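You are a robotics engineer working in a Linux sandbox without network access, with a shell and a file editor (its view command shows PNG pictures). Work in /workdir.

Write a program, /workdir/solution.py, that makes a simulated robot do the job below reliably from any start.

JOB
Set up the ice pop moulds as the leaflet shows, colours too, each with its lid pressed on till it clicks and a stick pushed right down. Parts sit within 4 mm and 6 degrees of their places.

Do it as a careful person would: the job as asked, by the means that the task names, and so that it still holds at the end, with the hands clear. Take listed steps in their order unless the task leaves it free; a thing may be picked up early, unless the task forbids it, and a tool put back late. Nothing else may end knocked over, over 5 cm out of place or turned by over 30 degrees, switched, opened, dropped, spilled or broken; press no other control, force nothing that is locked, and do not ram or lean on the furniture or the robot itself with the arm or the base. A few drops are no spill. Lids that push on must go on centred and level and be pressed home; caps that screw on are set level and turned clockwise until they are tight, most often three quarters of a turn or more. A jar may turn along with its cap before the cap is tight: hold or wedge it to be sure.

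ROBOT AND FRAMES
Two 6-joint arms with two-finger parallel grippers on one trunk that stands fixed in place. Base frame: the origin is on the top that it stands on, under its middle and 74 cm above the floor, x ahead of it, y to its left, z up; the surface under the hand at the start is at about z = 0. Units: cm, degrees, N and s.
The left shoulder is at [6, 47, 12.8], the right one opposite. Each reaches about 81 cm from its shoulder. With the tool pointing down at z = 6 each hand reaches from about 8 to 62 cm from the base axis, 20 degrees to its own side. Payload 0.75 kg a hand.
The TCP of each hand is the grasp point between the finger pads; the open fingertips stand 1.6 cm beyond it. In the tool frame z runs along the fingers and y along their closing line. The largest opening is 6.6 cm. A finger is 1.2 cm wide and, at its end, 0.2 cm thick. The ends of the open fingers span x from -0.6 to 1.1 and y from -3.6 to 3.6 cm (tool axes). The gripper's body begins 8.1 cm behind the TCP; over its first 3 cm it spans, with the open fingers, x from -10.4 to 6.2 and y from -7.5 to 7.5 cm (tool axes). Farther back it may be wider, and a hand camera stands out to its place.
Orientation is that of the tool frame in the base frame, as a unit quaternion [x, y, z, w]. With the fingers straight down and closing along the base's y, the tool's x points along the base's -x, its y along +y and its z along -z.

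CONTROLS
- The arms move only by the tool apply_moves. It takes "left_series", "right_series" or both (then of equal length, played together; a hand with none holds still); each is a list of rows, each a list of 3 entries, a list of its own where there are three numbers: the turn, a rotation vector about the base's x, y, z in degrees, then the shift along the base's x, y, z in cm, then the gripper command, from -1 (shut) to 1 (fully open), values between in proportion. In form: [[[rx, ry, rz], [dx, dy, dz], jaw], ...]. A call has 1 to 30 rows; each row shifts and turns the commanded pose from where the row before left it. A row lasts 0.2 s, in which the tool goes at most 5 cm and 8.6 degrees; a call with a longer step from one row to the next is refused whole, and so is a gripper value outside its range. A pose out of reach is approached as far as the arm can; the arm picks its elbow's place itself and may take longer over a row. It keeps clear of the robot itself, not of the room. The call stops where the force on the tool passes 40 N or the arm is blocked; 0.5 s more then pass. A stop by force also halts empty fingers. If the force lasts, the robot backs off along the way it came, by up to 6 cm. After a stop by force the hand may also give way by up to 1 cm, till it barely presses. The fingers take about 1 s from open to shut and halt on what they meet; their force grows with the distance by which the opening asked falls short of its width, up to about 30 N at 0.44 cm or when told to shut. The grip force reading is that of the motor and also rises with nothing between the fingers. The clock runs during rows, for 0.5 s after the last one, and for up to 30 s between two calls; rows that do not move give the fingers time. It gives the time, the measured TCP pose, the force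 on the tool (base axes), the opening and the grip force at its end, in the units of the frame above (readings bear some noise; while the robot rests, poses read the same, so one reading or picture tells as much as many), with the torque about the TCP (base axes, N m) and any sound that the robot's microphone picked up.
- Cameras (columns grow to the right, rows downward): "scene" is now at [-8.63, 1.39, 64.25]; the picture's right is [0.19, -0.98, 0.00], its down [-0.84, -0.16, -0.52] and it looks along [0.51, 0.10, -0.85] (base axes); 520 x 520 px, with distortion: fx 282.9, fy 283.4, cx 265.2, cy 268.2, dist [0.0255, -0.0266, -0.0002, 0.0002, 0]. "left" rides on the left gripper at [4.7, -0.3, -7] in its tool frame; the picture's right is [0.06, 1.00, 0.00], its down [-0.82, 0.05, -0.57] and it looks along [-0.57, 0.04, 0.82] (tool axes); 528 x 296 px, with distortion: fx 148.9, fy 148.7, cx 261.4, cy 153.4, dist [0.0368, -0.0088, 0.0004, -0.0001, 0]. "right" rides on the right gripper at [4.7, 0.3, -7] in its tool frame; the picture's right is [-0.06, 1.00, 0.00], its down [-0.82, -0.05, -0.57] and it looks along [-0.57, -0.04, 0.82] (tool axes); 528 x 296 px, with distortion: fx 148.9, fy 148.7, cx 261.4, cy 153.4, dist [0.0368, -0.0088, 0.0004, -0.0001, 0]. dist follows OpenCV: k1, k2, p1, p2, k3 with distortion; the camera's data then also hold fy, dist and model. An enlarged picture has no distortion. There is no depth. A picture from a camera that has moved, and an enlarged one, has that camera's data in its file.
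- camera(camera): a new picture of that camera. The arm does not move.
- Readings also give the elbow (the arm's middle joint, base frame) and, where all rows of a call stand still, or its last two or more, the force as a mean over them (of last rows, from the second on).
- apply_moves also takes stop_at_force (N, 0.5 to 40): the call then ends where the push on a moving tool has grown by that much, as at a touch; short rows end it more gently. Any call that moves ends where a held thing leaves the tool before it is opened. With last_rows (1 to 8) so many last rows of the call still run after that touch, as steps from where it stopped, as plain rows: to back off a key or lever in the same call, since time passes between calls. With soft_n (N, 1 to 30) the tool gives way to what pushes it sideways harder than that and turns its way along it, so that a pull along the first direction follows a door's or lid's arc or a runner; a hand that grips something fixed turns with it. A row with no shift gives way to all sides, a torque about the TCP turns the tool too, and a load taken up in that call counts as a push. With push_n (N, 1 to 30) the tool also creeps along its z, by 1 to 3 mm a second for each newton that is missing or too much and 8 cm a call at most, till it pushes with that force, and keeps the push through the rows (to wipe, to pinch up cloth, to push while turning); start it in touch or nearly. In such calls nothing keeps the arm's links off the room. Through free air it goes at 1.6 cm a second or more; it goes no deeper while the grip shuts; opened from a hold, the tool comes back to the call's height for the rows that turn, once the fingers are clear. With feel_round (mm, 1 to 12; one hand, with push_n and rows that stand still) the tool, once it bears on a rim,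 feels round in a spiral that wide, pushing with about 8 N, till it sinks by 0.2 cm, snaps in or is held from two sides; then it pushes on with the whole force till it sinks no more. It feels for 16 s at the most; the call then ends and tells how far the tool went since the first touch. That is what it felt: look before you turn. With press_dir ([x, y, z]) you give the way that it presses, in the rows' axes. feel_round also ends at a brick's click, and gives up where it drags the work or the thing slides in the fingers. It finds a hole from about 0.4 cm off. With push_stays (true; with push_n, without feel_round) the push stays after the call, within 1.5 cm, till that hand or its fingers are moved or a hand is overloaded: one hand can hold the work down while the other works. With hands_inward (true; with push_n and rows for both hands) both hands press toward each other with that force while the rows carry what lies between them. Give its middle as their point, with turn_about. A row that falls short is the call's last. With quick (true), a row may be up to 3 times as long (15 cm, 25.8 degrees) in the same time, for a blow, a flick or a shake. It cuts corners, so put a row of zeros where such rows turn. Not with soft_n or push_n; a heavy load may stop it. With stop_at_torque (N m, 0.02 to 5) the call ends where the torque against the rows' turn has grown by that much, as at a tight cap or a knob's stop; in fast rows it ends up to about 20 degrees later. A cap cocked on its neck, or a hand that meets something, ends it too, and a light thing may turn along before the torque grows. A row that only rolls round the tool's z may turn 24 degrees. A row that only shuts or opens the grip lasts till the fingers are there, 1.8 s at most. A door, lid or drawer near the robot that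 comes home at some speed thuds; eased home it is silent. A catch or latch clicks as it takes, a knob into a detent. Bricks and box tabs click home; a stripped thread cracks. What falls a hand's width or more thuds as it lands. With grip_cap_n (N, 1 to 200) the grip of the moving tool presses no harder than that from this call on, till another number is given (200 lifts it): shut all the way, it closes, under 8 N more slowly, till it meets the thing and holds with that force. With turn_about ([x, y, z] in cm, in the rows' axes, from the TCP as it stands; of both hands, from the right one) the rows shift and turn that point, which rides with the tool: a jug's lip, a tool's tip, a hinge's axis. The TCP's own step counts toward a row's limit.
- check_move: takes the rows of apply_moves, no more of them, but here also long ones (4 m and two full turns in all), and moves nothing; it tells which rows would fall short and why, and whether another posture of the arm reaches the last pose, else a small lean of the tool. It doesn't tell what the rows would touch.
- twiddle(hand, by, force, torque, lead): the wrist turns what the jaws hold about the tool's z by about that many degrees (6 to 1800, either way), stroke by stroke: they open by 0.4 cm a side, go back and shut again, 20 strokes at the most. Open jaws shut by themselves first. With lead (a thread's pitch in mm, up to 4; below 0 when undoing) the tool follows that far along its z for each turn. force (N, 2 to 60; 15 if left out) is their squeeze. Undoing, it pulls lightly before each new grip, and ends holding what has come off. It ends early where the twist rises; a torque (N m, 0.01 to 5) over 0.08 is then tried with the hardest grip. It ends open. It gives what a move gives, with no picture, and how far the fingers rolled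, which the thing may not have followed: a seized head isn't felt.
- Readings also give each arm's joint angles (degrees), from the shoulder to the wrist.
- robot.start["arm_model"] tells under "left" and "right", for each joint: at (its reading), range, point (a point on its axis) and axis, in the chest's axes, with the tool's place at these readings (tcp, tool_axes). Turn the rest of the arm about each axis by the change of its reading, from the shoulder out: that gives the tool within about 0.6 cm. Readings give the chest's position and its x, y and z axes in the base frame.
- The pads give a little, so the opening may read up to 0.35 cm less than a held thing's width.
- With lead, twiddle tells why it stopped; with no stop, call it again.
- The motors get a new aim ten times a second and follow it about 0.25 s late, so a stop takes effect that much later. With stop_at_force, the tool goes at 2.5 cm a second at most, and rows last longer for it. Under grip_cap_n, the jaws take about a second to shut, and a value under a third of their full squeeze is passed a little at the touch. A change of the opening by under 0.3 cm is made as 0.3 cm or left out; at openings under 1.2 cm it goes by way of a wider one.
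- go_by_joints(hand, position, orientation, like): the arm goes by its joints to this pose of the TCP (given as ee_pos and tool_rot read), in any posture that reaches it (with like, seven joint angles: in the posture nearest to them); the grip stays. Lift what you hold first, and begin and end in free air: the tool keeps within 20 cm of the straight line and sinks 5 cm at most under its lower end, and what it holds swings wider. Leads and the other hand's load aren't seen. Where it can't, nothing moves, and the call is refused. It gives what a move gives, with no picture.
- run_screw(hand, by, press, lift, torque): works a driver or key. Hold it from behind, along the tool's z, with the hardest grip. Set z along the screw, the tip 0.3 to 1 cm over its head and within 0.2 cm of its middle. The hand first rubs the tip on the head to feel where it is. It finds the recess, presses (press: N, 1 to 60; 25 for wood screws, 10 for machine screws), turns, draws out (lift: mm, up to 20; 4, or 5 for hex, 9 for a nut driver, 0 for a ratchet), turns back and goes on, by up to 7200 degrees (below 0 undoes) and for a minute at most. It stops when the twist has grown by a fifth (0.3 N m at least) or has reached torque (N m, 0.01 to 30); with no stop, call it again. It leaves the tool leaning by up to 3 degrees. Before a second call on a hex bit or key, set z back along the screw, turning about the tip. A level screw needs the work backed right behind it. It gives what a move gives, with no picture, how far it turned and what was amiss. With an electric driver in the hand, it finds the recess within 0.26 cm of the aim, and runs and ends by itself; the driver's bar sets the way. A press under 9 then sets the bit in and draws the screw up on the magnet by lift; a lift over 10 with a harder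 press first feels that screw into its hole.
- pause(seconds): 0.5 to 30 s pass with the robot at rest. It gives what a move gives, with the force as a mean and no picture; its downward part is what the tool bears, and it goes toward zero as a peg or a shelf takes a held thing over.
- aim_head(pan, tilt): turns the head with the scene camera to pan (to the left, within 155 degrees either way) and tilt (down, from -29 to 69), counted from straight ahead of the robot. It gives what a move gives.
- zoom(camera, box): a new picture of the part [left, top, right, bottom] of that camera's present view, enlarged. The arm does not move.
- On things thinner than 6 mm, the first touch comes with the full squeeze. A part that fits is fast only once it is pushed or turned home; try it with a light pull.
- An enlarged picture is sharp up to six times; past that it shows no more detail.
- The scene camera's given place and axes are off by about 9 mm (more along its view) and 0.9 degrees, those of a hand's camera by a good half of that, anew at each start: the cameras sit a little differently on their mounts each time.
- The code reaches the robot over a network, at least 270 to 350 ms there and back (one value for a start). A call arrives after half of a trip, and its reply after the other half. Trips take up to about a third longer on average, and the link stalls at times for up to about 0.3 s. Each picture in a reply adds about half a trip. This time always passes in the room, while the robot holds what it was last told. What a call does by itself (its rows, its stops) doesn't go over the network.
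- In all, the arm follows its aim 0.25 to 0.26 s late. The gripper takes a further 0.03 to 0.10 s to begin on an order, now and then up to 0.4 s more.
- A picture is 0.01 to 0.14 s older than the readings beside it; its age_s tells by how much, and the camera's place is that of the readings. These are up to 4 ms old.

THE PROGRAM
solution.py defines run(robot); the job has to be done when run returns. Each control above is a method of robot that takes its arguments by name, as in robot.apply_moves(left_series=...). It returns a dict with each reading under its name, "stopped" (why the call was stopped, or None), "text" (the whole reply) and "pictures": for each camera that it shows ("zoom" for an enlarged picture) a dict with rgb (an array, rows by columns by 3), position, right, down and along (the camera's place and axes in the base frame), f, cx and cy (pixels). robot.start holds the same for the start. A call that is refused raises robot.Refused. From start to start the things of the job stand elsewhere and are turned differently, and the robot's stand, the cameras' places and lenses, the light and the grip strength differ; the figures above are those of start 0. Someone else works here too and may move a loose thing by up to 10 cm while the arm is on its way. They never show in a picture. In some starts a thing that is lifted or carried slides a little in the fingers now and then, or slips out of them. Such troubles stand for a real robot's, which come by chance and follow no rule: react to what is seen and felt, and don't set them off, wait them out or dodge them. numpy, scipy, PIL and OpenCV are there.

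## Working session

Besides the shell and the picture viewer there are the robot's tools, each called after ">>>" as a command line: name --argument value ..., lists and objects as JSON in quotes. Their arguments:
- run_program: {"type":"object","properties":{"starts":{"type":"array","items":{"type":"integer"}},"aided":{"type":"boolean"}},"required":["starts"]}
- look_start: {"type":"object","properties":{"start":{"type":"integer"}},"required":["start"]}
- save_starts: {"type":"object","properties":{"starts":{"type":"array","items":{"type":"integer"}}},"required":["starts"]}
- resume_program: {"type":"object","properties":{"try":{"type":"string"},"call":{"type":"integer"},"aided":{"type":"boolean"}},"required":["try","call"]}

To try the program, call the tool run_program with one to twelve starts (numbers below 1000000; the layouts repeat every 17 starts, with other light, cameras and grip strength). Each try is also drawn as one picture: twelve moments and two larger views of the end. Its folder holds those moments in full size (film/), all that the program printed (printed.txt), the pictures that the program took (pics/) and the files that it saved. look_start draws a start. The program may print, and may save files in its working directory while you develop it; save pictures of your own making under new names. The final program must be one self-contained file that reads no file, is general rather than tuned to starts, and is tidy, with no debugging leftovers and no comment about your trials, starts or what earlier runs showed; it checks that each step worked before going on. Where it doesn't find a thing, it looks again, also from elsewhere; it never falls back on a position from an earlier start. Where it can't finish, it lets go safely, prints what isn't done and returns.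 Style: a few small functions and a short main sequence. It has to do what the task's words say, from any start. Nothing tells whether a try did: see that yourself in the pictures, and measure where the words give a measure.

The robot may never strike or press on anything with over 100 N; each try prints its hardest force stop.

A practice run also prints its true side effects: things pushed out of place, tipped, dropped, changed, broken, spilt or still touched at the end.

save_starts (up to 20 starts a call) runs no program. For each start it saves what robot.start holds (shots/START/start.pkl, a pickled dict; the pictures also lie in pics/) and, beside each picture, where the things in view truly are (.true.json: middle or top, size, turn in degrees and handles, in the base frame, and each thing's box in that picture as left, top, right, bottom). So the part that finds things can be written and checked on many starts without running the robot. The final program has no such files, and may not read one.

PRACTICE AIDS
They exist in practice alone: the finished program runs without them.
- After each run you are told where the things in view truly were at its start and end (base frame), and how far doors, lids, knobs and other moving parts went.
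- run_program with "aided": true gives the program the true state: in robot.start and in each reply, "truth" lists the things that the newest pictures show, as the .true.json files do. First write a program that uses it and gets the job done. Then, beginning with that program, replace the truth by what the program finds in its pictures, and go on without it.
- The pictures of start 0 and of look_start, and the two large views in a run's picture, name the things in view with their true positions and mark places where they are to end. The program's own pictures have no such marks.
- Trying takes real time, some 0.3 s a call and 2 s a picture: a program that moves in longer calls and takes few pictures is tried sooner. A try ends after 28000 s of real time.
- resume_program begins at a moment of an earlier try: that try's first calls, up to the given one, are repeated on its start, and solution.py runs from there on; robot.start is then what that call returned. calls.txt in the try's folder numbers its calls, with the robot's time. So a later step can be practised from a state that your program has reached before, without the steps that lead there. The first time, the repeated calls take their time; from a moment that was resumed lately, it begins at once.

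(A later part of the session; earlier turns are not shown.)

```bash
cd /workdir; ls; ls src dev runs; wc -l src/*.py; cat src/a_geom.py src/b_shapes.py
```

```text
__pycache__
dev
pics
runs
shots
solution.py
src
start0
dev:
a.png
b.png
b0.py
base0.py
build.sh
cal1.py
cal2.py
cal3.py
cal4.py
dbg.py
e2.py
e3.py
m0.png
m1.png
mont.py
reach.py
show.py
sol.py
tr.py
vis.py

runs:
002_start1
003_start0
004_start0
005_start0
006_start1
006_start2
006_start6
006_start9
007_start0
008_start0
008_start13
008_start15
008_start16
008_start6

src:
a_geom.py
b_shapes.py
c_vision.py
d_cell.py
   72 src/a_geom.py
   92 src/b_shapes.py
  176 src/c_vision.py
   94 src/d_cell.py
  434 total
"""Sets up the ice pop moulds: holder on the stand, moulds as the leaflet shows, lids, sticks.

Lengths are in cm and angles in degrees.  Poses are 4x4 matrices in the table's frame.
Things are found by fitting the outlines of their shapes to the pictures.
"""
import itertools

import cv2
import numpy as np
from numpy.linalg import inv, norm
from scipy.ndimage import gaussian_filter1d
from scipy.spatial.transform import Rotation

cv2.setNumThreads(1)


# ---------------------------------------------------------------- geometry

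def pose(rotation=np.eye(3), position=(0, 0, 0)):
    T = np.eye(4)
    T[:3, :3], T[:3, 3] = rotation, position
    return T


def shift(x=0, y=0, z=0):
    return pose(position=(x, y, z))


def turn(axis, angle):
    i, j = {"x": (1, 2), "y": (2, 0), "z": (0, 1)}[axis]
    T = np.eye(4)
    T[i, i] = T[j, j] = np.cos(np.radians(angle))
    T[j, i] = np.sin(np.radians(angle))
    T[i, j] = -T[j, i]
    return T


def twist(x):
    """The pose of a shift x[:3] and a rotation vector x[3:]."""
    return pose(Rotation.from_rotvec(x[3:], degrees=True).as_matrix(), x[:3])


def untwist(T):
    return np.r_[T[:3, 3], Rotation.from_matrix(T[:3, :3]).as_rotvec(degrees=True)]


def gap(A, B):
    """Distance and angle between two poses."""
    x = untwist(inv(A) @ B)
    return norm(x[:3]), norm(x[3:])


def put(T, points):
    return np.asarray(points, float) @ T[:3, :3].T + T[:3, 3]


def unit(v):
    return v / np.maximum(norm(v, axis=-1, keepdims=True), 1e-9)


def ramp(x, zero, one):
    return np.clip((x - zero) / (one - zero), 0, 1)


def heading(T):
    return np.degrees(np.arctan2(T[1, 0], T[0, 0]))


def upright(T, z=0):
    return shift(T[0, 3], T[1, 3], z) @ turn("z", heading(T))


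# ---------------------------------------------------------------- shapes

def ring(length, width, radius, z, centre=(0, 0)):
    """The corners of a level rectangle with rounded corners."""
    steps = np.linspace(0, 90, 4) if radius else np.zeros(1)
    t = np.radians(np.add.outer([0, 90, 180, 270], steps).ravel())
    sx, sy = np.repeat([[1, -1, -1, 1], [1, 1, -1, -1]], len(steps), axis=1)
    return np.c_[centre[0] + sx * (length / 2 - radius) + radius * np.cos(t),
                 centre[1] + sy * (width / 2 - radius) + radius * np.sin(t), np.full(len(t), z)]


def prism(length, width, radius, low, high, centre=(0, 0)):
    return np.array([ring(length, width, radius, z, centre) for z in (low, high)])


def edges_of(solid):
    """The lower, upper and side edges of a solid, each as start, end and the normals of its faces."""
    low, high = solid
    up = np.tile(unit(np.cross(low[1] - low[0], low[2] - low[1])), (len(low), 1))
    side = unit(np.cross(np.roll(low, -1, 0) - low, high - low))
    return [np.stack([low, np.roll(low, -1, 0), side, -up], 1),
            np.stack([high, np.roll(high, -1, 0), side, up], 1),
            np.stack([low, high, side, np.roll(side, 1, 0)], 1)]


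class Shape:
    """Convex solids with the origin under their middle, x along their length and z up."""

    def __init__(self, solids, edges=None):
        self.solids = [s.reshape(-1, 3) for s in solids]
        self.edges = np.concatenate(edges or [e for s in solids for e in edges_of(s)])
        self.boxes = np.array([[s.min(0), s.max(0)] for s in self.solids])
        self.corners = np.concatenate(self.solids)
        self.middle = (self.corners.min(0) + self.corners.max(0)) / 2


def holder_shape():
    plate = prism(24, 13, 0, 0, 0.4)
    holes = [prism(4.54, 2.64, 0.3, 0, 0.4, c) for c in SLOTS] + [prism(0.82, 0.82, 0.27, 0, 0.4, c) for c in POSTS]
    rims = [edges_of(h)[1] * np.array([1, 1, -1, 1])[:, None] for h in holes]
    return Shape([plate, prism(5.6, 0.8, 0, 0.4, 2.4)], [edges_of(plate)[1]] + rims)


def stand_shape():
    plate = prism(24, 13, 0, 0, FLOOR)
    posts = [prism(1.2, 1.2, 0.59, FLOOR, SHOULDER, c) for c in POSTS]
    pins = [prism(0.6, 0.6, 0.29, SHOULDER, 6.1, c) for c in POSTS]
    return Shape([plate] + posts + pins, [edges_of(plate)[1]] + [edges_of(p)[2] for p in posts])


def stick_solid(low, x=0):
    t = np.radians(np.linspace(0, 90, 4))
    end = np.c_[0.15 + 0.35 * np.cos(t), STICK - 0.35 + 0.35 * np.sin(t)]
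    foot = [[-0.5, low], [0.5, low]] if low else np.r_[end * [-1, -1], end[::-1] * [1, -1]] + [0, STICK]
    face = np.r_[end, end[::-1] * [-1, 1], foot]
    return np.array([np.c_[face[:, 0] + x, np.full(len(face), y), face[:, 1]] for y in (0.1, -0.1)])


SLOTS = [(x, y) for y in (3.4, -3.4) for x in (-6.8, 0, 6.8)]
POSTS = [(x, y) for y in (5, -5) for x in (-10.6, 10.6)]
RACK_SLOTS = [3.4 * (i - 2.5) for i in range(6)]
FLOOR, SHOULDER, MOULD, STICK, PLUG, RACK_FLOOR = 0.4, 4.8, 7.2, 11.4, 0.7, 0.6
SHEET = turn("x", 60) @ shift(y=15)
SHAPES = {
    "stand": stand_shape(),
    "holder": holder_shape(),
    "mould": Shape([np.array([ring(4.0, 2.15, 0.55, 0), ring(4.5, 2.6, 0.55, MOULD)])]),
    "lid": Shape([prism(4.7, 2.9, 0.64, PLUG, PLUG + 0.2),
                  np.array([ring(2.05, 1.3, 0.15, PLUG + 0.2), ring(1.9, 1.15, 0.15, 2.1)])]),
    "stick": Shape([stick_solid(0)]),
    "row": Shape([stick_solid(2.4, x) + [0, 0, RACK_FLOOR] for x in RACK_SLOTS]),
    "rack": Shape([prism(21, 5, 0, 0, 3)]),
    "leaflet": Shape([put(SHEET, prism(42, 30, 0, -0.05, 0.05))]),
}


class Part:
    def __init__(self, kind, colour, T):
        self.kind, self.colour, self.T, self.shape = kind, colour, T, SHAPES[kind]
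        self.placed = False

    def at(self, T):
        return Part(self.kind, self.colour, T)

    @property
    def middle(self):
        return put(self.T, self.shape.middle)

    def __str__(self):
        return f"{self.colour} {self.kind}"
```

```bash
cd /workdir; cat src/c_vision.py src/d_cell.py
```

```text
# ---------------------------------------------------------------- pictures

HUES = {"blue": (215, 16, 32, 0.25, 0.5), "pink": (341, 12, 26, 0.3, 0.5), "green": (110, 28, 55, 0.25, 0.5),
        "yellow": (46, 9, 18, 0.6, 0.78), "wood": (39, 6, 13, 0.2, 0.35), "brown": (22, 12, 18, 0.25, 0.35)}


def likeness(rgb, colour):
    """How well each pixel has the colour, from 0 to 1."""
    h, s, v = cv2.split(cv2.cvtColor(rgb / 255, cv2.COLOR_RGB2HSV))
    if colour in ("white", "steel"):
        return ramp(s, 0.38, 0.22) * ramp(v, 0.14, 0.26)
    if colour == "black":
        return ramp(v, 0.3, 0.17) * ramp(s * v, 0.09, 0.05)
    hue, near, far, pale, full = HUES[colour]
    match = ramp(abs((h - hue + 180) % 360 - 180), far, near) * ramp(s, pale, full) * ramp(v, 0.04, 0.12)
    return match * ramp(s, 0.85, 0.72) if colour == "wood" else match


def white_balance(rgb):
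    """The gains that give the table top its usual tint."""
    rgb = rgb.astype(np.float32)
    top = np.median(rgb[likeness(rgb, "brown") > 0.5], axis=0)
    gains = np.array([1.46, 1, 0.72]) * top[1] / top
    return np.clip(np.nan_to_num(gains, nan=1), 0.85, 1.15).astype(np.float32)


class View:
    """A picture with its lens and the pose T of its camera."""

    def __init__(self, picture, gains):
        self.rgb = picture["rgb"] * gains
        self.size = np.array(self.rgb.shape[1::-1])
        self.focal = np.array([picture["f"], picture.get("fy", picture["f"])])
        self.centre = np.array([picture["cx"], picture["cy"]])
        self.dist = picture.get("dist", np.zeros(5))
        u, _, v = np.linalg.svd(np.array([picture["right"], picture["down"], picture["along"]]).T)
        self.T = pose(u @ v, picture["position"])

    def pixels(self, points):
        Q = put(inv(self.T), points)
        x = Q[..., :2] / np.maximum(Q[..., 2:], 0.1)
        r2 = np.minimum((x * x).sum(-1, keepdims=True), 5)
        k1, k2, p1, p2 = self.dist[:4]
        x = x * (1 + k1 * r2 + k2 * r2 * r2 + 2 * (x @ [p2, p1])[..., None]) + r2 * [p2, p1]
        return x * self.focal + self.centre

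    def ground(self, pixel, z):
        """The point at height z that the pixel shows."""
        x = (np.asarray(pixel) - self.centre) / self.focal
        r2 = x @ x
        ray = self.T[:3, :3] @ np.r_[x / (1 + self.dist[0] * r2 + self.dist[1] * r2 * r2), 1]
        return self.T[:3, 3] + ray * (z - self.T[2, 3]) / min(ray[2], -0.02)

    def shows(self, pixels, border=4):
        return (pixels > border).all(-1) & (pixels < self.size - 1 - border).all(-1)

    def paint(self, part, image, value, scale=1, origin=0):
        for solid in part.shape.solids:
            points = ((self.pixels(put(part.T, solid)) + 0.5) * scale - 0.5 - origin) * 16
            cv2.fillConvexPoly(image, cv2.convexHull(np.clip(points, -1e5, 1e5).astype(np.int32)), value, shift=4)
        return image


def hidden(eye, points, others):
    """Which points lie behind or in one of the other parts."""
    blocked = np.zeros(len(points), bool)
    for other in others:
        back = inv(other.T)
        start, rays = put(back, eye), put(back, points) - put(back, eye)
        t = (other.shape.boxes + [[-0.1], [0.1]] - start)[:, :, None] / (rays + 1e-9)
        enter, leave = t.min(1).max(-1), t.max(1).min(-1)
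        blocked |= ((enter < leave) & (leave > 0) & (enter < 1 - 0.45 / norm(rays, axis=1))).any(0)
    return blocked


def outline(view, part, others=(), count=260):
    """Visible points of the part's silhouette, with their pixels and outward directions in the picture."""
    A, B = put(part.T, part.shape.edges[:, 0]), put(part.T, part.shape.edges[:, 1])
    N1, N2 = part.shape.edges[:, 2] @ part.T[:3, :3].T, part.shape.edges[:, 3] @ part.T[:3, :3].T
    eye, along = view.T[:3, 3], view.T[:3, 2]
    keep = (((eye - A) * N1).sum(1) * ((eye - A) * N2).sum(1) < 0) & (np.maximum(A @ along, B @ along) > eye @ along + 1)
    A, B, N = A[keep], B[keep], (N1 + N2)[keep]
    lengths = np.minimum(norm(view.pixels(A) - view.pixels(B), axis=1), 800)
    ends = np.cumsum(lengths)
    t = np.arange(1, lengths.sum(), max(2.5, lengths.sum() / count))
    i = np.searchsorted(ends, t)
    P = B[i] + (A[i] - B[i]) * ((ends[i] - t) / lengths[i])[:, None]
    out = unit(np.cross(P - eye, B[i] - A[i]))
    out *= np.sign((out * N[i]).sum(1))[:, None]
    u = view.pixels(P)
    d = unit(view.pixels(P + 0.01 * unit(B[i] - A[i])) - u)[:, ::-1] * [1, -1]
    d *= np.sign((d * (view.pixels(P + 0.01 * out) - u)).sum(1))[:, None]
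    keep = view.shows(u) & ((P - eye) @ along > 1)
    keep[keep] = ~hidden(eye, P[keep], [o for o in others if o is not part])
    return P[keep], u[keep], d[keep]


def find_edges(view, u, d, colour, reach):
    """Offsets along d at which the colour ends; where that was found; where the robot is not in the way."""
    t = np.arange(-reach - 4, reach + 5)
    line, across = u[:, None] + d[:, None] * t[:, None], d[:, None, ::-1] * [1.2, -1.2]
    profile = sum(cv2.remap(view.rgb, (line + k * across).astype(np.float32), None, cv2.INTER_LINEAR,
                            borderMode=cv2.BORDER_REPLICATE) for k in (-1, 0, 1)) / 3
    like, dark = likeness(profile, colour), likeness(profile, "black") * (colour != "black")
    slope = norm(gaussian_filter1d(profile, 0.9, axis=1, order=1), axis=2)
    inside = np.maximum(like[:, 1:-7], (like[:, :-8] + like[:, 2:-6]) / 2)
    contrast = np.clip(inside - (like[:, 6:-2] + like[:, 7:-1] + like[:, 8:]) / 3, 0, 1)
    before, peak, after = slope[:, 3:-5], slope[:, 4:-4], slope[:, 5:-3]
    score = contrast * np.sqrt(peak) * (peak >= before) * (peak > after) * (1 - 0.3 * (t[4:-4] / reach) ** 2)
    i, j = np.arange(len(u)), score.argmax(1)
    fine = (after - before)[i, j] / (2 * (2 * peak - before - after)[i, j] + 1e-6)
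    found = (score[i, j] > 0) & (contrast[i, j] > 0.25) & (peak[i, j] > 2) & (dark[i, j + 8] < 0.6)
    free = np.maximum(dark[:, reach], dark[:, reach + 8]) < 0.6
    return t[4:-4][j] + np.clip(fine, -0.5, 0.5), found, free


def fit(views, parts, pivot, sigma, reaches, others=()):
    """The motion of the parts, about the pivot and of about the size sigma, that lays their outlines
    on the pictures; the share of the outline that then lies on an edge; the number of such points."""
    x, sigma, share, count = np.zeros(6), np.array(sigma) + 1e-6, 0, 0
    for reach in reaches:
        frame = pivot @ twist(x)
        moved = [p.at(frame @ inv(pivot) @ p.T) for p in parts]
        around = [o for o in others if o not in parts] + moved
        rows, offsets, visible = [np.zeros((0, 6))], [np.zeros(0)], 0
        for view, part in itertools.product(views, moved):
            P, u, d = outline(view, part, around)
            if len(P):
                offset, found, free = find_edges(view, u, d, part.colour, reach)
                visible += (free | found).sum()
                P, u, d, axes = P[found], u[found], d[found], frame[:3, :3].T[:, None]
                steps = np.r_[axes + 0 * P, np.radians(np.cross(axes, P - frame[:3, 3]))]
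                rows.append(((view.pixels(P + 1e-3 * steps) - u) * d).sum(-1).T * 1e3)
                offsets.append(offset[found])
        J, offset, step = np.concatenate(rows), np.concatenate(offsets), np.zeros(6)
        for scale in reach * np.array([0.6, 0.35, 0.2, 0.15, 0.15]):
            weight = (1 + ((offset - J @ step) / scale) ** 2) ** -2 / max(2, reach) ** 2
            step = np.linalg.solve(J.T * weight @ J + np.diag(sigma ** -2), J.T * weight @ offset - x / sigma ** 2)
        x = untwist(twist(x) @ twist(step))
        count = (abs(offset - J @ step) < 1.2).sum()
        share = count / max(visible, 1)
    return pivot @ twist(x) @ inv(pivot), share, count


def scan(view, candidates, radius, taken=()):
    """Slides each candidate's silhouette over the picture; gives them, shifted, the best match first."""
    outer = np.ptp(view.pixels(put(candidates[0].T, candidates[0].shape.corners)), axis=0).max()
    scale = min(1, (160 if candidates[0].kind == "row" else 50) / outer)
    like = likeness(view.rgb, candidates[0].colour)
    gain = 2 * like - 1 + 0.6 * (1 - like) * likeness(view.rgb, "black")
    for part in taken:
        view.paint(part, gain, -0.3)
    pad, r = 400, int(radius * scale) + 1
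    gain = np.pad(cv2.resize(gain, None, fx=scale, fy=scale, interpolation=cv2.INTER_AREA), pad, constant_values=-0.3)
    ranked = []
    for part in candidates:
        u = view.pixels(put(part.T, part.shape.corners)) * scale
        low, high = np.floor(u.min(0)).astype(int) - 3, np.ceil(u.max(0)).astype(int) + 3
        if min(low) - r < -pad or (high + r + pad > gain.shape[::-1]).any():
            continue
        mask = view.paint(part, np.zeros((high - low)[::-1], np.float32), 1, scale, low)
        mask -= 0.4 * (cv2.dilate(mask, np.ones((5, 5))) - mask)
        window = gain[pad + low[1] - r:pad + high[1] + r, pad + low[0] - r:pad + high[0] + r]
        _, best, _, where = cv2.minMaxLoc(cv2.matchTemplate(window, mask, cv2.TM_CCORR))
        middle = view.ground(view.pixels(part.middle) + (np.array(where) - r) / scale, part.middle[2])
        ranked.append((best, part.at(shift(*middle - part.middle) @ part.T)))
    return [part for _, part in sorted(ranked, key=lambda item: -item[0])]


def blobs(mask, least):
    """The middles and extents of the mask's patches, the largest first."""
    _, _, stats, middles = cv2.connectedComponentsWithStats(mask.astype(np.uint8))
    order = 1 + np.argsort(-stats[1:, 4])
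    return [(middles[i], stats[i, :4]) for i in order if stats[i, 4] >= least]


# ---------------------------------------------------------------- the table and what is on it

FLAT = [1, 1, 0, 0, 0, 6]
FREE = [1, 1, 1, 3, 3, 3]


class Cell:
    """The robot's link, its latest readings, and the parts that are known."""

    def __init__(self, robot):
        self.robot, self.readings, self.parts = robot, robot.start, []
        self.gains = {name: white_balance(p["rgb"]) for name, p in robot.start["pictures"].items()}
        self.scene_error = np.eye(4)

    def all(self, kind, placed=None):
        return [p for p in self.parts if p.kind == kind and placed in (None, p.placed)]

    def one(self, kind):
        return self.all(kind)[0]

    def picture(self, camera):
        return View(self.robot.camera(camera=camera)["pictures"][camera], self.gains[camera])

    def scene(self):
        view = self.picture("scene")
        view.T = view.T @ self.scene_error
        return view

    def zoom(self, camera, whole, points, margin=6):
        """An enlarged picture of the points, from where the whole one was taken."""
        u = whole.pixels(points)
        low, high = np.maximum(u.min(0) - margin, 0), np.minimum(u.max(0) + margin, whole.size)
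        half = whole.size / 2 * np.clip(((high - low) / whole.size).max(), 1 / 6, 1)
        middle = np.clip((low + high) / 2, half, whole.size - half)
        box = [int(v) for v in np.r_[middle - half, middle + half]]
        view = View(self.robot.zoom(camera=camera, box=box)["pictures"]["zoom"], self.gains[camera])
        view.T = whole.T
        return view


def resting(kind, colour, middle):
    """The ways in which a part can rest on the table with its middle over the given point."""
    step = 15 if kind in ("mould", "lid") else 6
    turns = range(-150, -29, step) if kind == "leaflet" else range(0, 180, step)
    parts = [Part(kind, colour, turn("z", angle)) for angle in turns]
    return [p.at(shift(*(middle - p.middle)[:2]) @ p.T) for p in parts]


def identify(cell, whole, kind, colour, pixel, extent):
    """The part that a patch of its colour in the scene picture shows, or None."""
    guesses = resting(kind, colour, whole.ground(pixel, SHAPES[kind].middle[2]))
    view = cell.zoom("scene", whole, np.concatenate([put(g.T, g.shape.corners) for g in guesses]))
    radius = 0.4 * max(extent[2:]) * view.focal[0] / whole.focal[0]
    best, most = None, 0
    for guess in scan(view, guesses, radius, cell.parts)[:3]:
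        motion, share, count = fit([view], [guess], guess.T, FLAT if cell.all("holder") else FREE,
                                   (14, 9, 5, 3, 3), cell.parts)
        if share > 0.5 and count > max(most, 50):
            best, most = guess.at(motion @ guess.T), count
            best.share = share
    return best


def search(cell, whole, kind, colour, number):
    """Looks for parts of a kind among the unexplained patches of their colour, till there are enough."""
    mask = (likeness(whole.rgb, colour) > 0.5).astype(np.uint8)
    if kind in ("row", "leaflet"):
        mask = cv2.morphologyEx(mask, cv2.MORPH_CLOSE, np.ones((13, 13) if kind == "row" else (5, 5)))
    if kind == "lid":
        mask &= whole.rgb.min(2) > 95
    for _ in range(number + 8):
        if sum(p.colour == colour for p in cell.all(kind)) >= number:
            return
        known = np.zeros_like(mask)
        for part in cell.parts:
            whole.paint(part, known, 1)
        mask &= 1 - cv2.dilate(known, np.ones((5, 5)))
        ranked = []
        for pixel, extent in blobs(cv2.morphologyEx(mask, cv2.MORPH_OPEN, np.ones((3, 3))), 25):
            point = whole.ground(pixel, SHAPES[kind].middle[2])
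            sample = whole.paint(resting(kind, colour, point)[5], np.zeros_like(mask), 1)
            size = max(extent[2:]) / max(*cv2.boundingRect(sample)[2:], 1)
            if -12 < point[0] < 90 and abs(point[1]) < 80 and norm(point[:2]) > 6 and 0.4 < size < 2.6:
                ranked.append((abs(np.log(size)), pixel, extent))
        if not ranked:
            return
        _, pixel, (left, top, width, height) = min(ranked, key=lambda item: item[0])
        part = identify(cell, whole, kind, colour, pixel, (left, top, width, height))
        if part:
            cell.parts.append(part)
        else:
            mask[top:top + height, left:left + width] = 0
```

```bash
cd /workdir; cat dev/build.sh dev/dbg.py dev/base0.py dev/e3.py dev/show.py dev/tr.py
```

```text
#!/bin/bash
# build.sh extra...: all of src plus development files
cd /workdir; cat src/*.py > dev/sol.py; for f in "$@"; do cat dev/$f >> dev/sol.py; done; cp dev/sol.py solution.py; python3 -m py_compile solution.py && wc -l solution.py
# ---------------------------------------------------------------- development only
import pickle, time, os
np.set_printoptions(precision=2, suppress=True, linewidth=200)
class Spy:
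    def __init__(s, robot):
        s.r, s.start, s.Refused, s.log, s.tag, s.state, s.n = robot, robot.start, robot.Refused, [], '', robot.start, 0
    def __getattr__(s, name):
        def call(**kw):
            z = getattr(s.r, name)(**kw); s.n += 1
            if 'time' in z: s.state = z
            if z.get('truth'): s.truth = z['truth']
            if name in ('camera', 'zoom'):
                s.log.append(dict(n=s.n, tag=s.tag, cam=kw['camera'], box=kw.get('box'), pic=list(z['pictures'].values())[0], truth=z.get('truth'),
                    state={k: v for k, v in s.state.items() if k not in ('pictures', 'text', 'truth', 'arm_model')}))
            return z
        return call
    def save(s): pickle.dump(s.log, open('log.pkl', 'wb'))
def draw(view, parts, others=(), sc=1, col=(0,255,255)):
    im = cv2.resize(np.clip(view.rgb,0,255).astype(np.uint8), None, fx=sc, fy=sc, interpolation=cv2.INTER_CUBIC)
    for p in parts:
        for x, y in outline(view, p, others, 150)[1]:
            cv2.circle(im, (int(round(((x+.5)*sc-.5)*16)), int(round(((y+.5)*sc-.5)*16))), 10, col, -1, cv2.LINE_AA, 4)
    return im
import numpy as np, pickle, time
from scipy.spatial.transform import Rotation as Ro
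def rot(ax,deg): return Ro.from_euler(ax,deg,degrees=True).as_matrix()
def pose(R=np.eye(3),p=(0,0,0)):
    T=np.eye(4);T[:3,:3]=R;T[:3,3]=p;return T
L1,L2,L3,OFF=30.594,30.0,19.97,11.31
SG={'left':-1,'right':1}
def fk(h,q):
    s=SG[h];A=rot('z',s*q[0]);p=np.array([6,-47*s,12.8])+A@rot('y',q[1]+OFF)@[0,0,L1]
    F=A@rot('y',q[1]+q[2]);R=F@rot('z',s*q[3])@rot('y',q[4])@rot('z',s*q[5])
    return pose(R,p+F[:,2]*L2+R[:,2]*L3)
def ik(h,T):
    s=SG[h];w=T[:3,3]-L3*T[:3,2]-[6,-47*s,12.8];d=np.linalg.norm(w)
    if d>L1+L2-.02: return None
    az=np.degrees(np.arctan2(w[1],w[0]));b=np.degrees(np.arccos((d*d-L1*L1-L2*L2)/(2*L1*L2)))
    u=np.degrees(np.arctan2(np.hypot(*w[:2]),w[2])-np.arccos((d*d+L1*L1-L2*L2)/(2*d*L1)))
    M=(rot('z',az)@rot('y',u+b)).T@T[:3,:3]
    return np.array([s*az,u-OFF,b+OFF,s*np.degrees(np.arctan2(M[1,2],M[0,2])),np.degrees(np.arccos(M[2,2])),s*np.degrees(np.arctan2(M[2,1],-M[2,0]))])
def read(r,h): return pose(Ro.from_quat(r[h+'_tool_rot']).as_matrix(),r[h+'_ee_pos'])
def jts(r,h): return np.array(r[h+'_joint angles'])[[0,1,3,4,5,6]]
def down(p,yaw=0,lean=0,roll=0): return pose(rot('z',yaw)@rot('y',180-lean)@rot('x',roll),p)
class Bot:
    def __init__(s,robot):
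        s.r=robot;s.last=robot.start;s.cmd={h:read(robot.start,h) for h in SG};s.jaw={h:1 for h in SG};s.log=[]
    def rows(s,h,Ts):
        out=[]
        for T in Ts:
            C=s.cmd[h];d=T[:3,3]-C[:3,3];rv=Ro.from_matrix(T[:3,:3]@C[:3,:3].T).as_rotvec(degrees=True)
            n=int(max(np.linalg.norm(d)/4.5,np.linalg.norm(rv)/8))+1
            out+=[[list(rv/n),list(d/n),s.jaw[h]]]*n; s.cmd[h]=T
        return out
    def go(s,h,*Ts,**kw):
        rows=s.rows(h,Ts)
        for i in range(0,len(rows),30):
            s.last=s.r.apply_moves(**{h+'_series':rows[i:i+30]},**kw)
            if s.last['stopped']: print('STOP',s.last['stopped']); s.cmd[h]=read(s.last,h); break
        return s.last
    def goq(s,h,T):
        a,b=ik(h,s.cmd[h]),ik(h,T);n=int(np.abs(a-b).max()/6)+1
        return s.go(h,*[fk(h,a+(b-a)*(k+1)/n) for k in range(n)])
    def pic(s,cam,box=None,tag=''):
        z=s.r.camera(camera=cam) if box is None else s.r.zoom(camera=cam,box=[int(b) for b in box])
        p=z['pictures'][cam if box is None else 'zoom']
        s.log.append(dict(tag=tag,cam=cam,box=box,pic=p,state={k:v for k,v in s.last.items() if k not in('pictures','text','truth')},truth=z.get('truth'),cmd=dict(s.cmd)))
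        return p
    def at(s,cam,p,P,size,tag=''):
        d=np.array(P)-p['position'];z=d@p['along'];u=p['cx']+p['f']*(d@p['right'])/z;v=p['cy']+p['f']*(d@p['down'])/z
        H,W=p['rgb'].shape[:2];w=size;hh=size*H/W
        u=np.clip(u,w/2,W-w/2);v=np.clip(v,hh/2,H-hh/2)
        return s.pic(cam,[u-w/2,v-hh/2,u+w/2,v+hh/2],tag)
    def save(s): pickle.dump(s.log,open('log.pkl','wb'))
def run(robot):
    robot=Spy(robot); b=Bot(robot); cell=Cell(robot); t0=time.process_time()
    try:
        for h in SG: b.goq(h,fk(h,[60,0,85,0,95,60]))
        for h in SG: b.goq(h,fk(h,[168,5,80,0,95,60]))
        robot.tag='survey'
        whole=cell.scene(); search(cell,whole,'holder','blue',1)
        ho=cell.one('holder'); fix=upright(ho.T)@inv(ho.T); cell.scene_error=inv(whole.T)@fix@whole.T; whole.T=fix@whole.T; ho.T=upright(ho.T)
        print('scene error',untwist(cell.scene_error))
        for k,c,n in (('leaflet','white',1),('stand','steel',1),('mould','pink',2),('mould','green',2),('mould','yellow',2),('row','wood',1),('lid','white',6)):
            search(cell,whole,k,c,n)
        for p in cell.parts: print(p,p.T[:3,3],round(heading(p.T),1),round(p.share,2))
        print('cpu',time.process_time()-t0,'calls',robot.n)
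        cv2.imwrite('survey.png',draw(whole,cell.parts,cell.parts,2)[:,:,::-1])
        pickle.dump([(p.kind,p.colour,p.T) for p in cell.parts],open('parts.pkl','wb'))
        for h in SG:
            s=SG[h]
            b.goq(h,fk(h,[60,0,85,0,95,60]))
            robot.tag='cal'
            for (x,y,z),yaw,lean in (((30,12,18),0,0),((30,12,18),45,0),((30,12,18),90,0),((30,12,18),130,0),((30,12,18),45,0),((36,5,17),45,25),((36,5,17),45,0),((36,5,17),0,20),((36,5,17),90,20),((25,28,17),20,0),((25,28,17),100,-15),((25,28,17),100,15),((20,0,17),70,0),((20,0,17),0,0),((20,0,17),-40,0),((20,0,17),70,25)):
                b.goq(h,down([x,-s*y,z],s*yaw,lean)); cell.picture(h); robot.log[-1]['cmd']=b.cmd[h]
            robot.tag='fing'
            b.goq(h,down([10,-s*20,20],s*60,0))
            for j in (1,0,-.6):
                b.jaw[h]=j; b.go(h,b.cmd[h]); robot.zoom(camera=h,box=[160,70,368,187])
            b.jaw[h]=1; b.goq(h,fk(h,[110,5,80,0,95,60]))
    finally: robot.save()
import sys,pickle,cv2,numpy as np
def mont(ims,cols,out='/workdir/dev/a.png',sc=1,labels=None):
    ims=[cv2.resize(np.ascontiguousarray(i),None,fx=sc,fy=sc,interpolation=cv2.INTER_CUBIC if sc>=1 else cv2.INTER_AREA) for i in ims]
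    H=max(i.shape[0] for i in ims);W=max(i.shape[1] for i in ims);rows=(len(ims)+cols-1)//cols
    m=np.zeros((rows*H,cols*W,3),np.uint8)
    for k,i in enumerate(ims):
        if i.ndim==2: i=np.dstack([i]*3)
        if labels is not None: cv2.putText(i,str(labels[k]),(3,14),0,0.5,(255,255,0),1)
        m[k//cols*H:k//cols*H+i.shape[0],k%cols*W:k%cols*W+i.shape[1]]=i
    cv2.imwrite(out,m[:,:,::-1])
if __name__=='__main__':
    L=pickle.load(open(f'/workdir/runs/{sys.argv[1]}/log.pkl','rb'))
    sel=sys.argv[4:]
    idx=[i for i,l in enumerate(L) if l['tag'] in sel or str(i) in sel]
    mont([L[i]['pic']['rgb'] for i in idx],int(sys.argv[2]),sc=float(sys.argv[3]),labels=[f"{i} {L[i]['tag']}" for i in idx])
import json,glob
def truth(i):
    out=[]
    for c in ('scene','left','right'):
        for t in json.load(open(f'/workdir/shots/{i}/pics/000_{c}.true.json'))['things']:
            if not any(o['name']==t['name'] and o['centre']==t['centre'] for o in out): out.append(t)
    return out
if __name__=='__main__':
    for i in range(17):
        print('---',i)
        for t in sorted(truth(i),key=lambda t:t['name']):
            if 'stick' in t['name'] and 0: continue
            print('  ',t['name'],t['centre'],t['yaw'],t['size'] if i==0 else '', [k for k in t if k not in('name','centre','size','yaw','tilt','foot_top_z','box')] or '')
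```

View /workdir/start0/pics/000_scene.png

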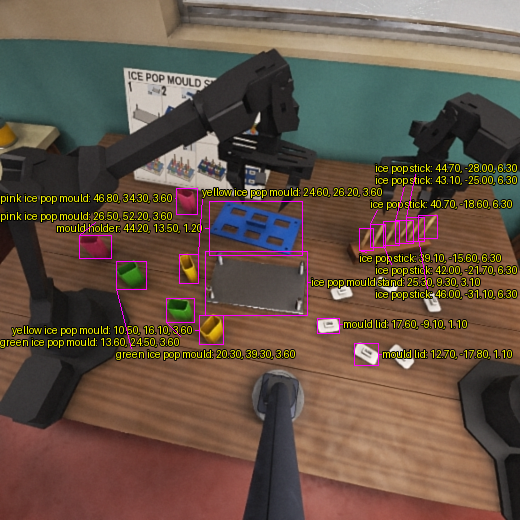

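View /workdir/runs/008_start0/survey.png

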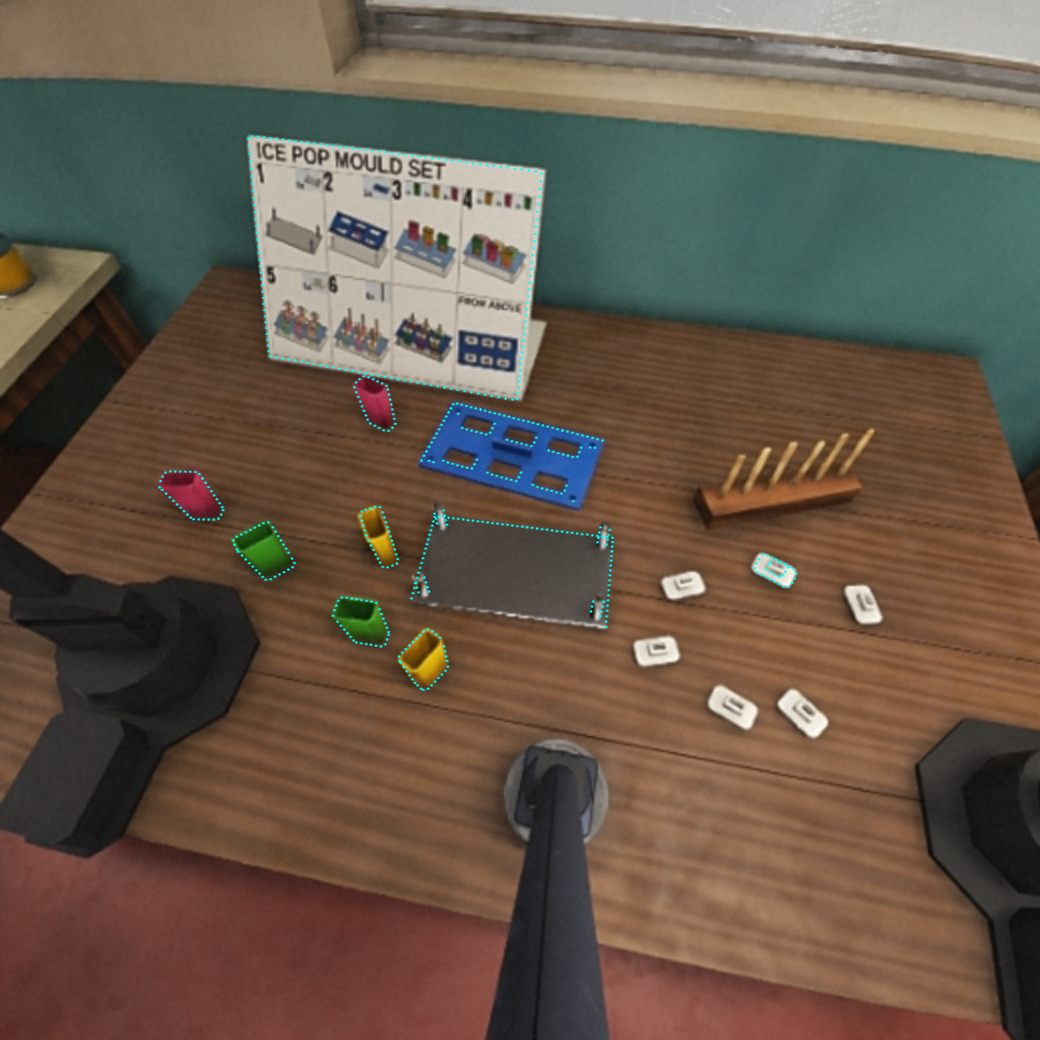

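```bash
cd /workdir; ls runs/008_start0 runs/008_start0/* | head -40; cat runs/008_start0/printed.txt; python3 dev/show.py 008_start0 4 0.8 cal; python3 dev/tr.py | head -30
```

```text
runs/008_start0/calls.txt
runs/008_start0/film.png
runs/008_start0/log.pkl
runs/008_start0/parts.pkl
runs/008_start0/printed.txt
runs/008_start0/solution.py
runs/008_start0/survey.png

runs/008_start0:
calls.txt
film
film.png
log.pkl
parts.pkl
pics
printed.txt
solution.py
survey.png

runs/008_start0/film:
00_0s.png
01_13s.png
02_24s.png
03_37s.png
04_49s.png
05_65s.png
06_83s.png
07_98s.png
08_113s.png
09_130s.png
10_151s.png
11_162s.png

runs/008_start0/pics:
000_left.json
000_left.png
000_right.json
000_right.png
000_scene.json
000_scene.png
scene error [-0.24  0.83  0.24  0.52  0.19 -0.11]
blue holder [43.41 13.92  0.  ] 82.1 0.99
white leaflet [55.33 36.55 -0.  ] -92.9 0.65
steel stand [24.63  9.77 -0.  ] 92.5 0.64
pink mould [25.54 52.5   0.  ] 99.2 0.68
pink mould [45.82 34.69 -0.  ] 69.8 0.85
green mould [12.76 24.87 -0.  ] 90.9 0.65
green mould [19.42 39.64 -0.  ] 136.6 0.69
yellow mould [23.98 26.64  0.  ] 32.2 0.6
yellow mould [ 9.72 16.61 -0.  ] 150.3 0.63
white lid [ 30.4  -22.54   0.  ] 65.6 0.51
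cpu 1.399108395 calls 25
--- 0
   green ice pop mould [13.6, 24.5, 3.6] 94.0 [4.5, 2.6, 7.2] 
   green ice pop mould [20.3, 39.3, 3.6] -44.0 [4.5, 2.6, 7.2] 
   ice pop mould stand [25.3, 9.3, 3.1] -88.0 [24.0, 13.0, 6.1] 
   ice pop stick [39.1, -15.6, 6.3] -67.0 [1.0, 0.2, 11.4] 
   ice pop stick [40.7, -18.6, 6.3] -67.0 [1.0, 0.2, 11.4] 
   ice pop stick [42.0, -21.7, 6.3] -67.0 [1.0, 0.2, 11.4] 
   ice pop stick [43.1, -25.0, 6.3] -67.0 [1.0, 0.2, 11.4] 
   ice pop stick [44.7, -28.0, 6.3] -67.0 [1.0, 0.2, 11.4] 
   ice pop stick [46.0, -31.1, 6.3] -67.0 [1.0, 0.2, 11.4] 
   mould holder [44.2, 13.5, 1.2] -98.0 [24.0, 13.0, 2.4] 
   mould lid [17.6, -9.1, 1.1] 109.0 [4.7, 2.9, 2.1] 
   mould lid [12.7, -17.8, 1.1] -112.0 [4.7, 2.9, 2.1] 
   pink ice pop mould [26.5, 52.2, 3.6] -77.0 [4.5, 2.6, 7.2] 
   pink ice pop mould [46.8, 34.3, 3.6] 71.0 [4.5, 2.6, 7.2] 
   yellow ice pop mould [10.5, 16.1, 3.6] 154.0 [4.5, 2.6, 7.2] 
   yellow ice pop mould [24.6, 26.2, 3.6] 37.0 [4.5, 2.6, 7.2] 
--- 1
   green ice pop mould [30.2, 36.5, 3.6] 157.0  
   green ice pop mould [43.3, 40.7, 3.6] -17.0  
   ice pop mould stand [28.8, 9.2, 3.1] 78.0  
   ice pop stick [49.6, -17.5, 6.3] -84.0  
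   ice pop stick [50.2, -20.9, 6.3] -84.0  
   ice pop stick [50.6, -24.3, 6.3] -84.0  
   ice pop stick [50.7, -27.7, 6.3] -84.0  
   ice pop stick [51.3, -31.0, 6.3] -84.0  
   ice pop stick [51.6, -34.4, 6.3] -84.0  
   mould holder [49.9, 0.1, 1.2] -89.0  
   mould lid [26.4, -9.2, 1.1] -85.0  
   mould lid [18.0, -18.4, 1.1] -118.0  
```

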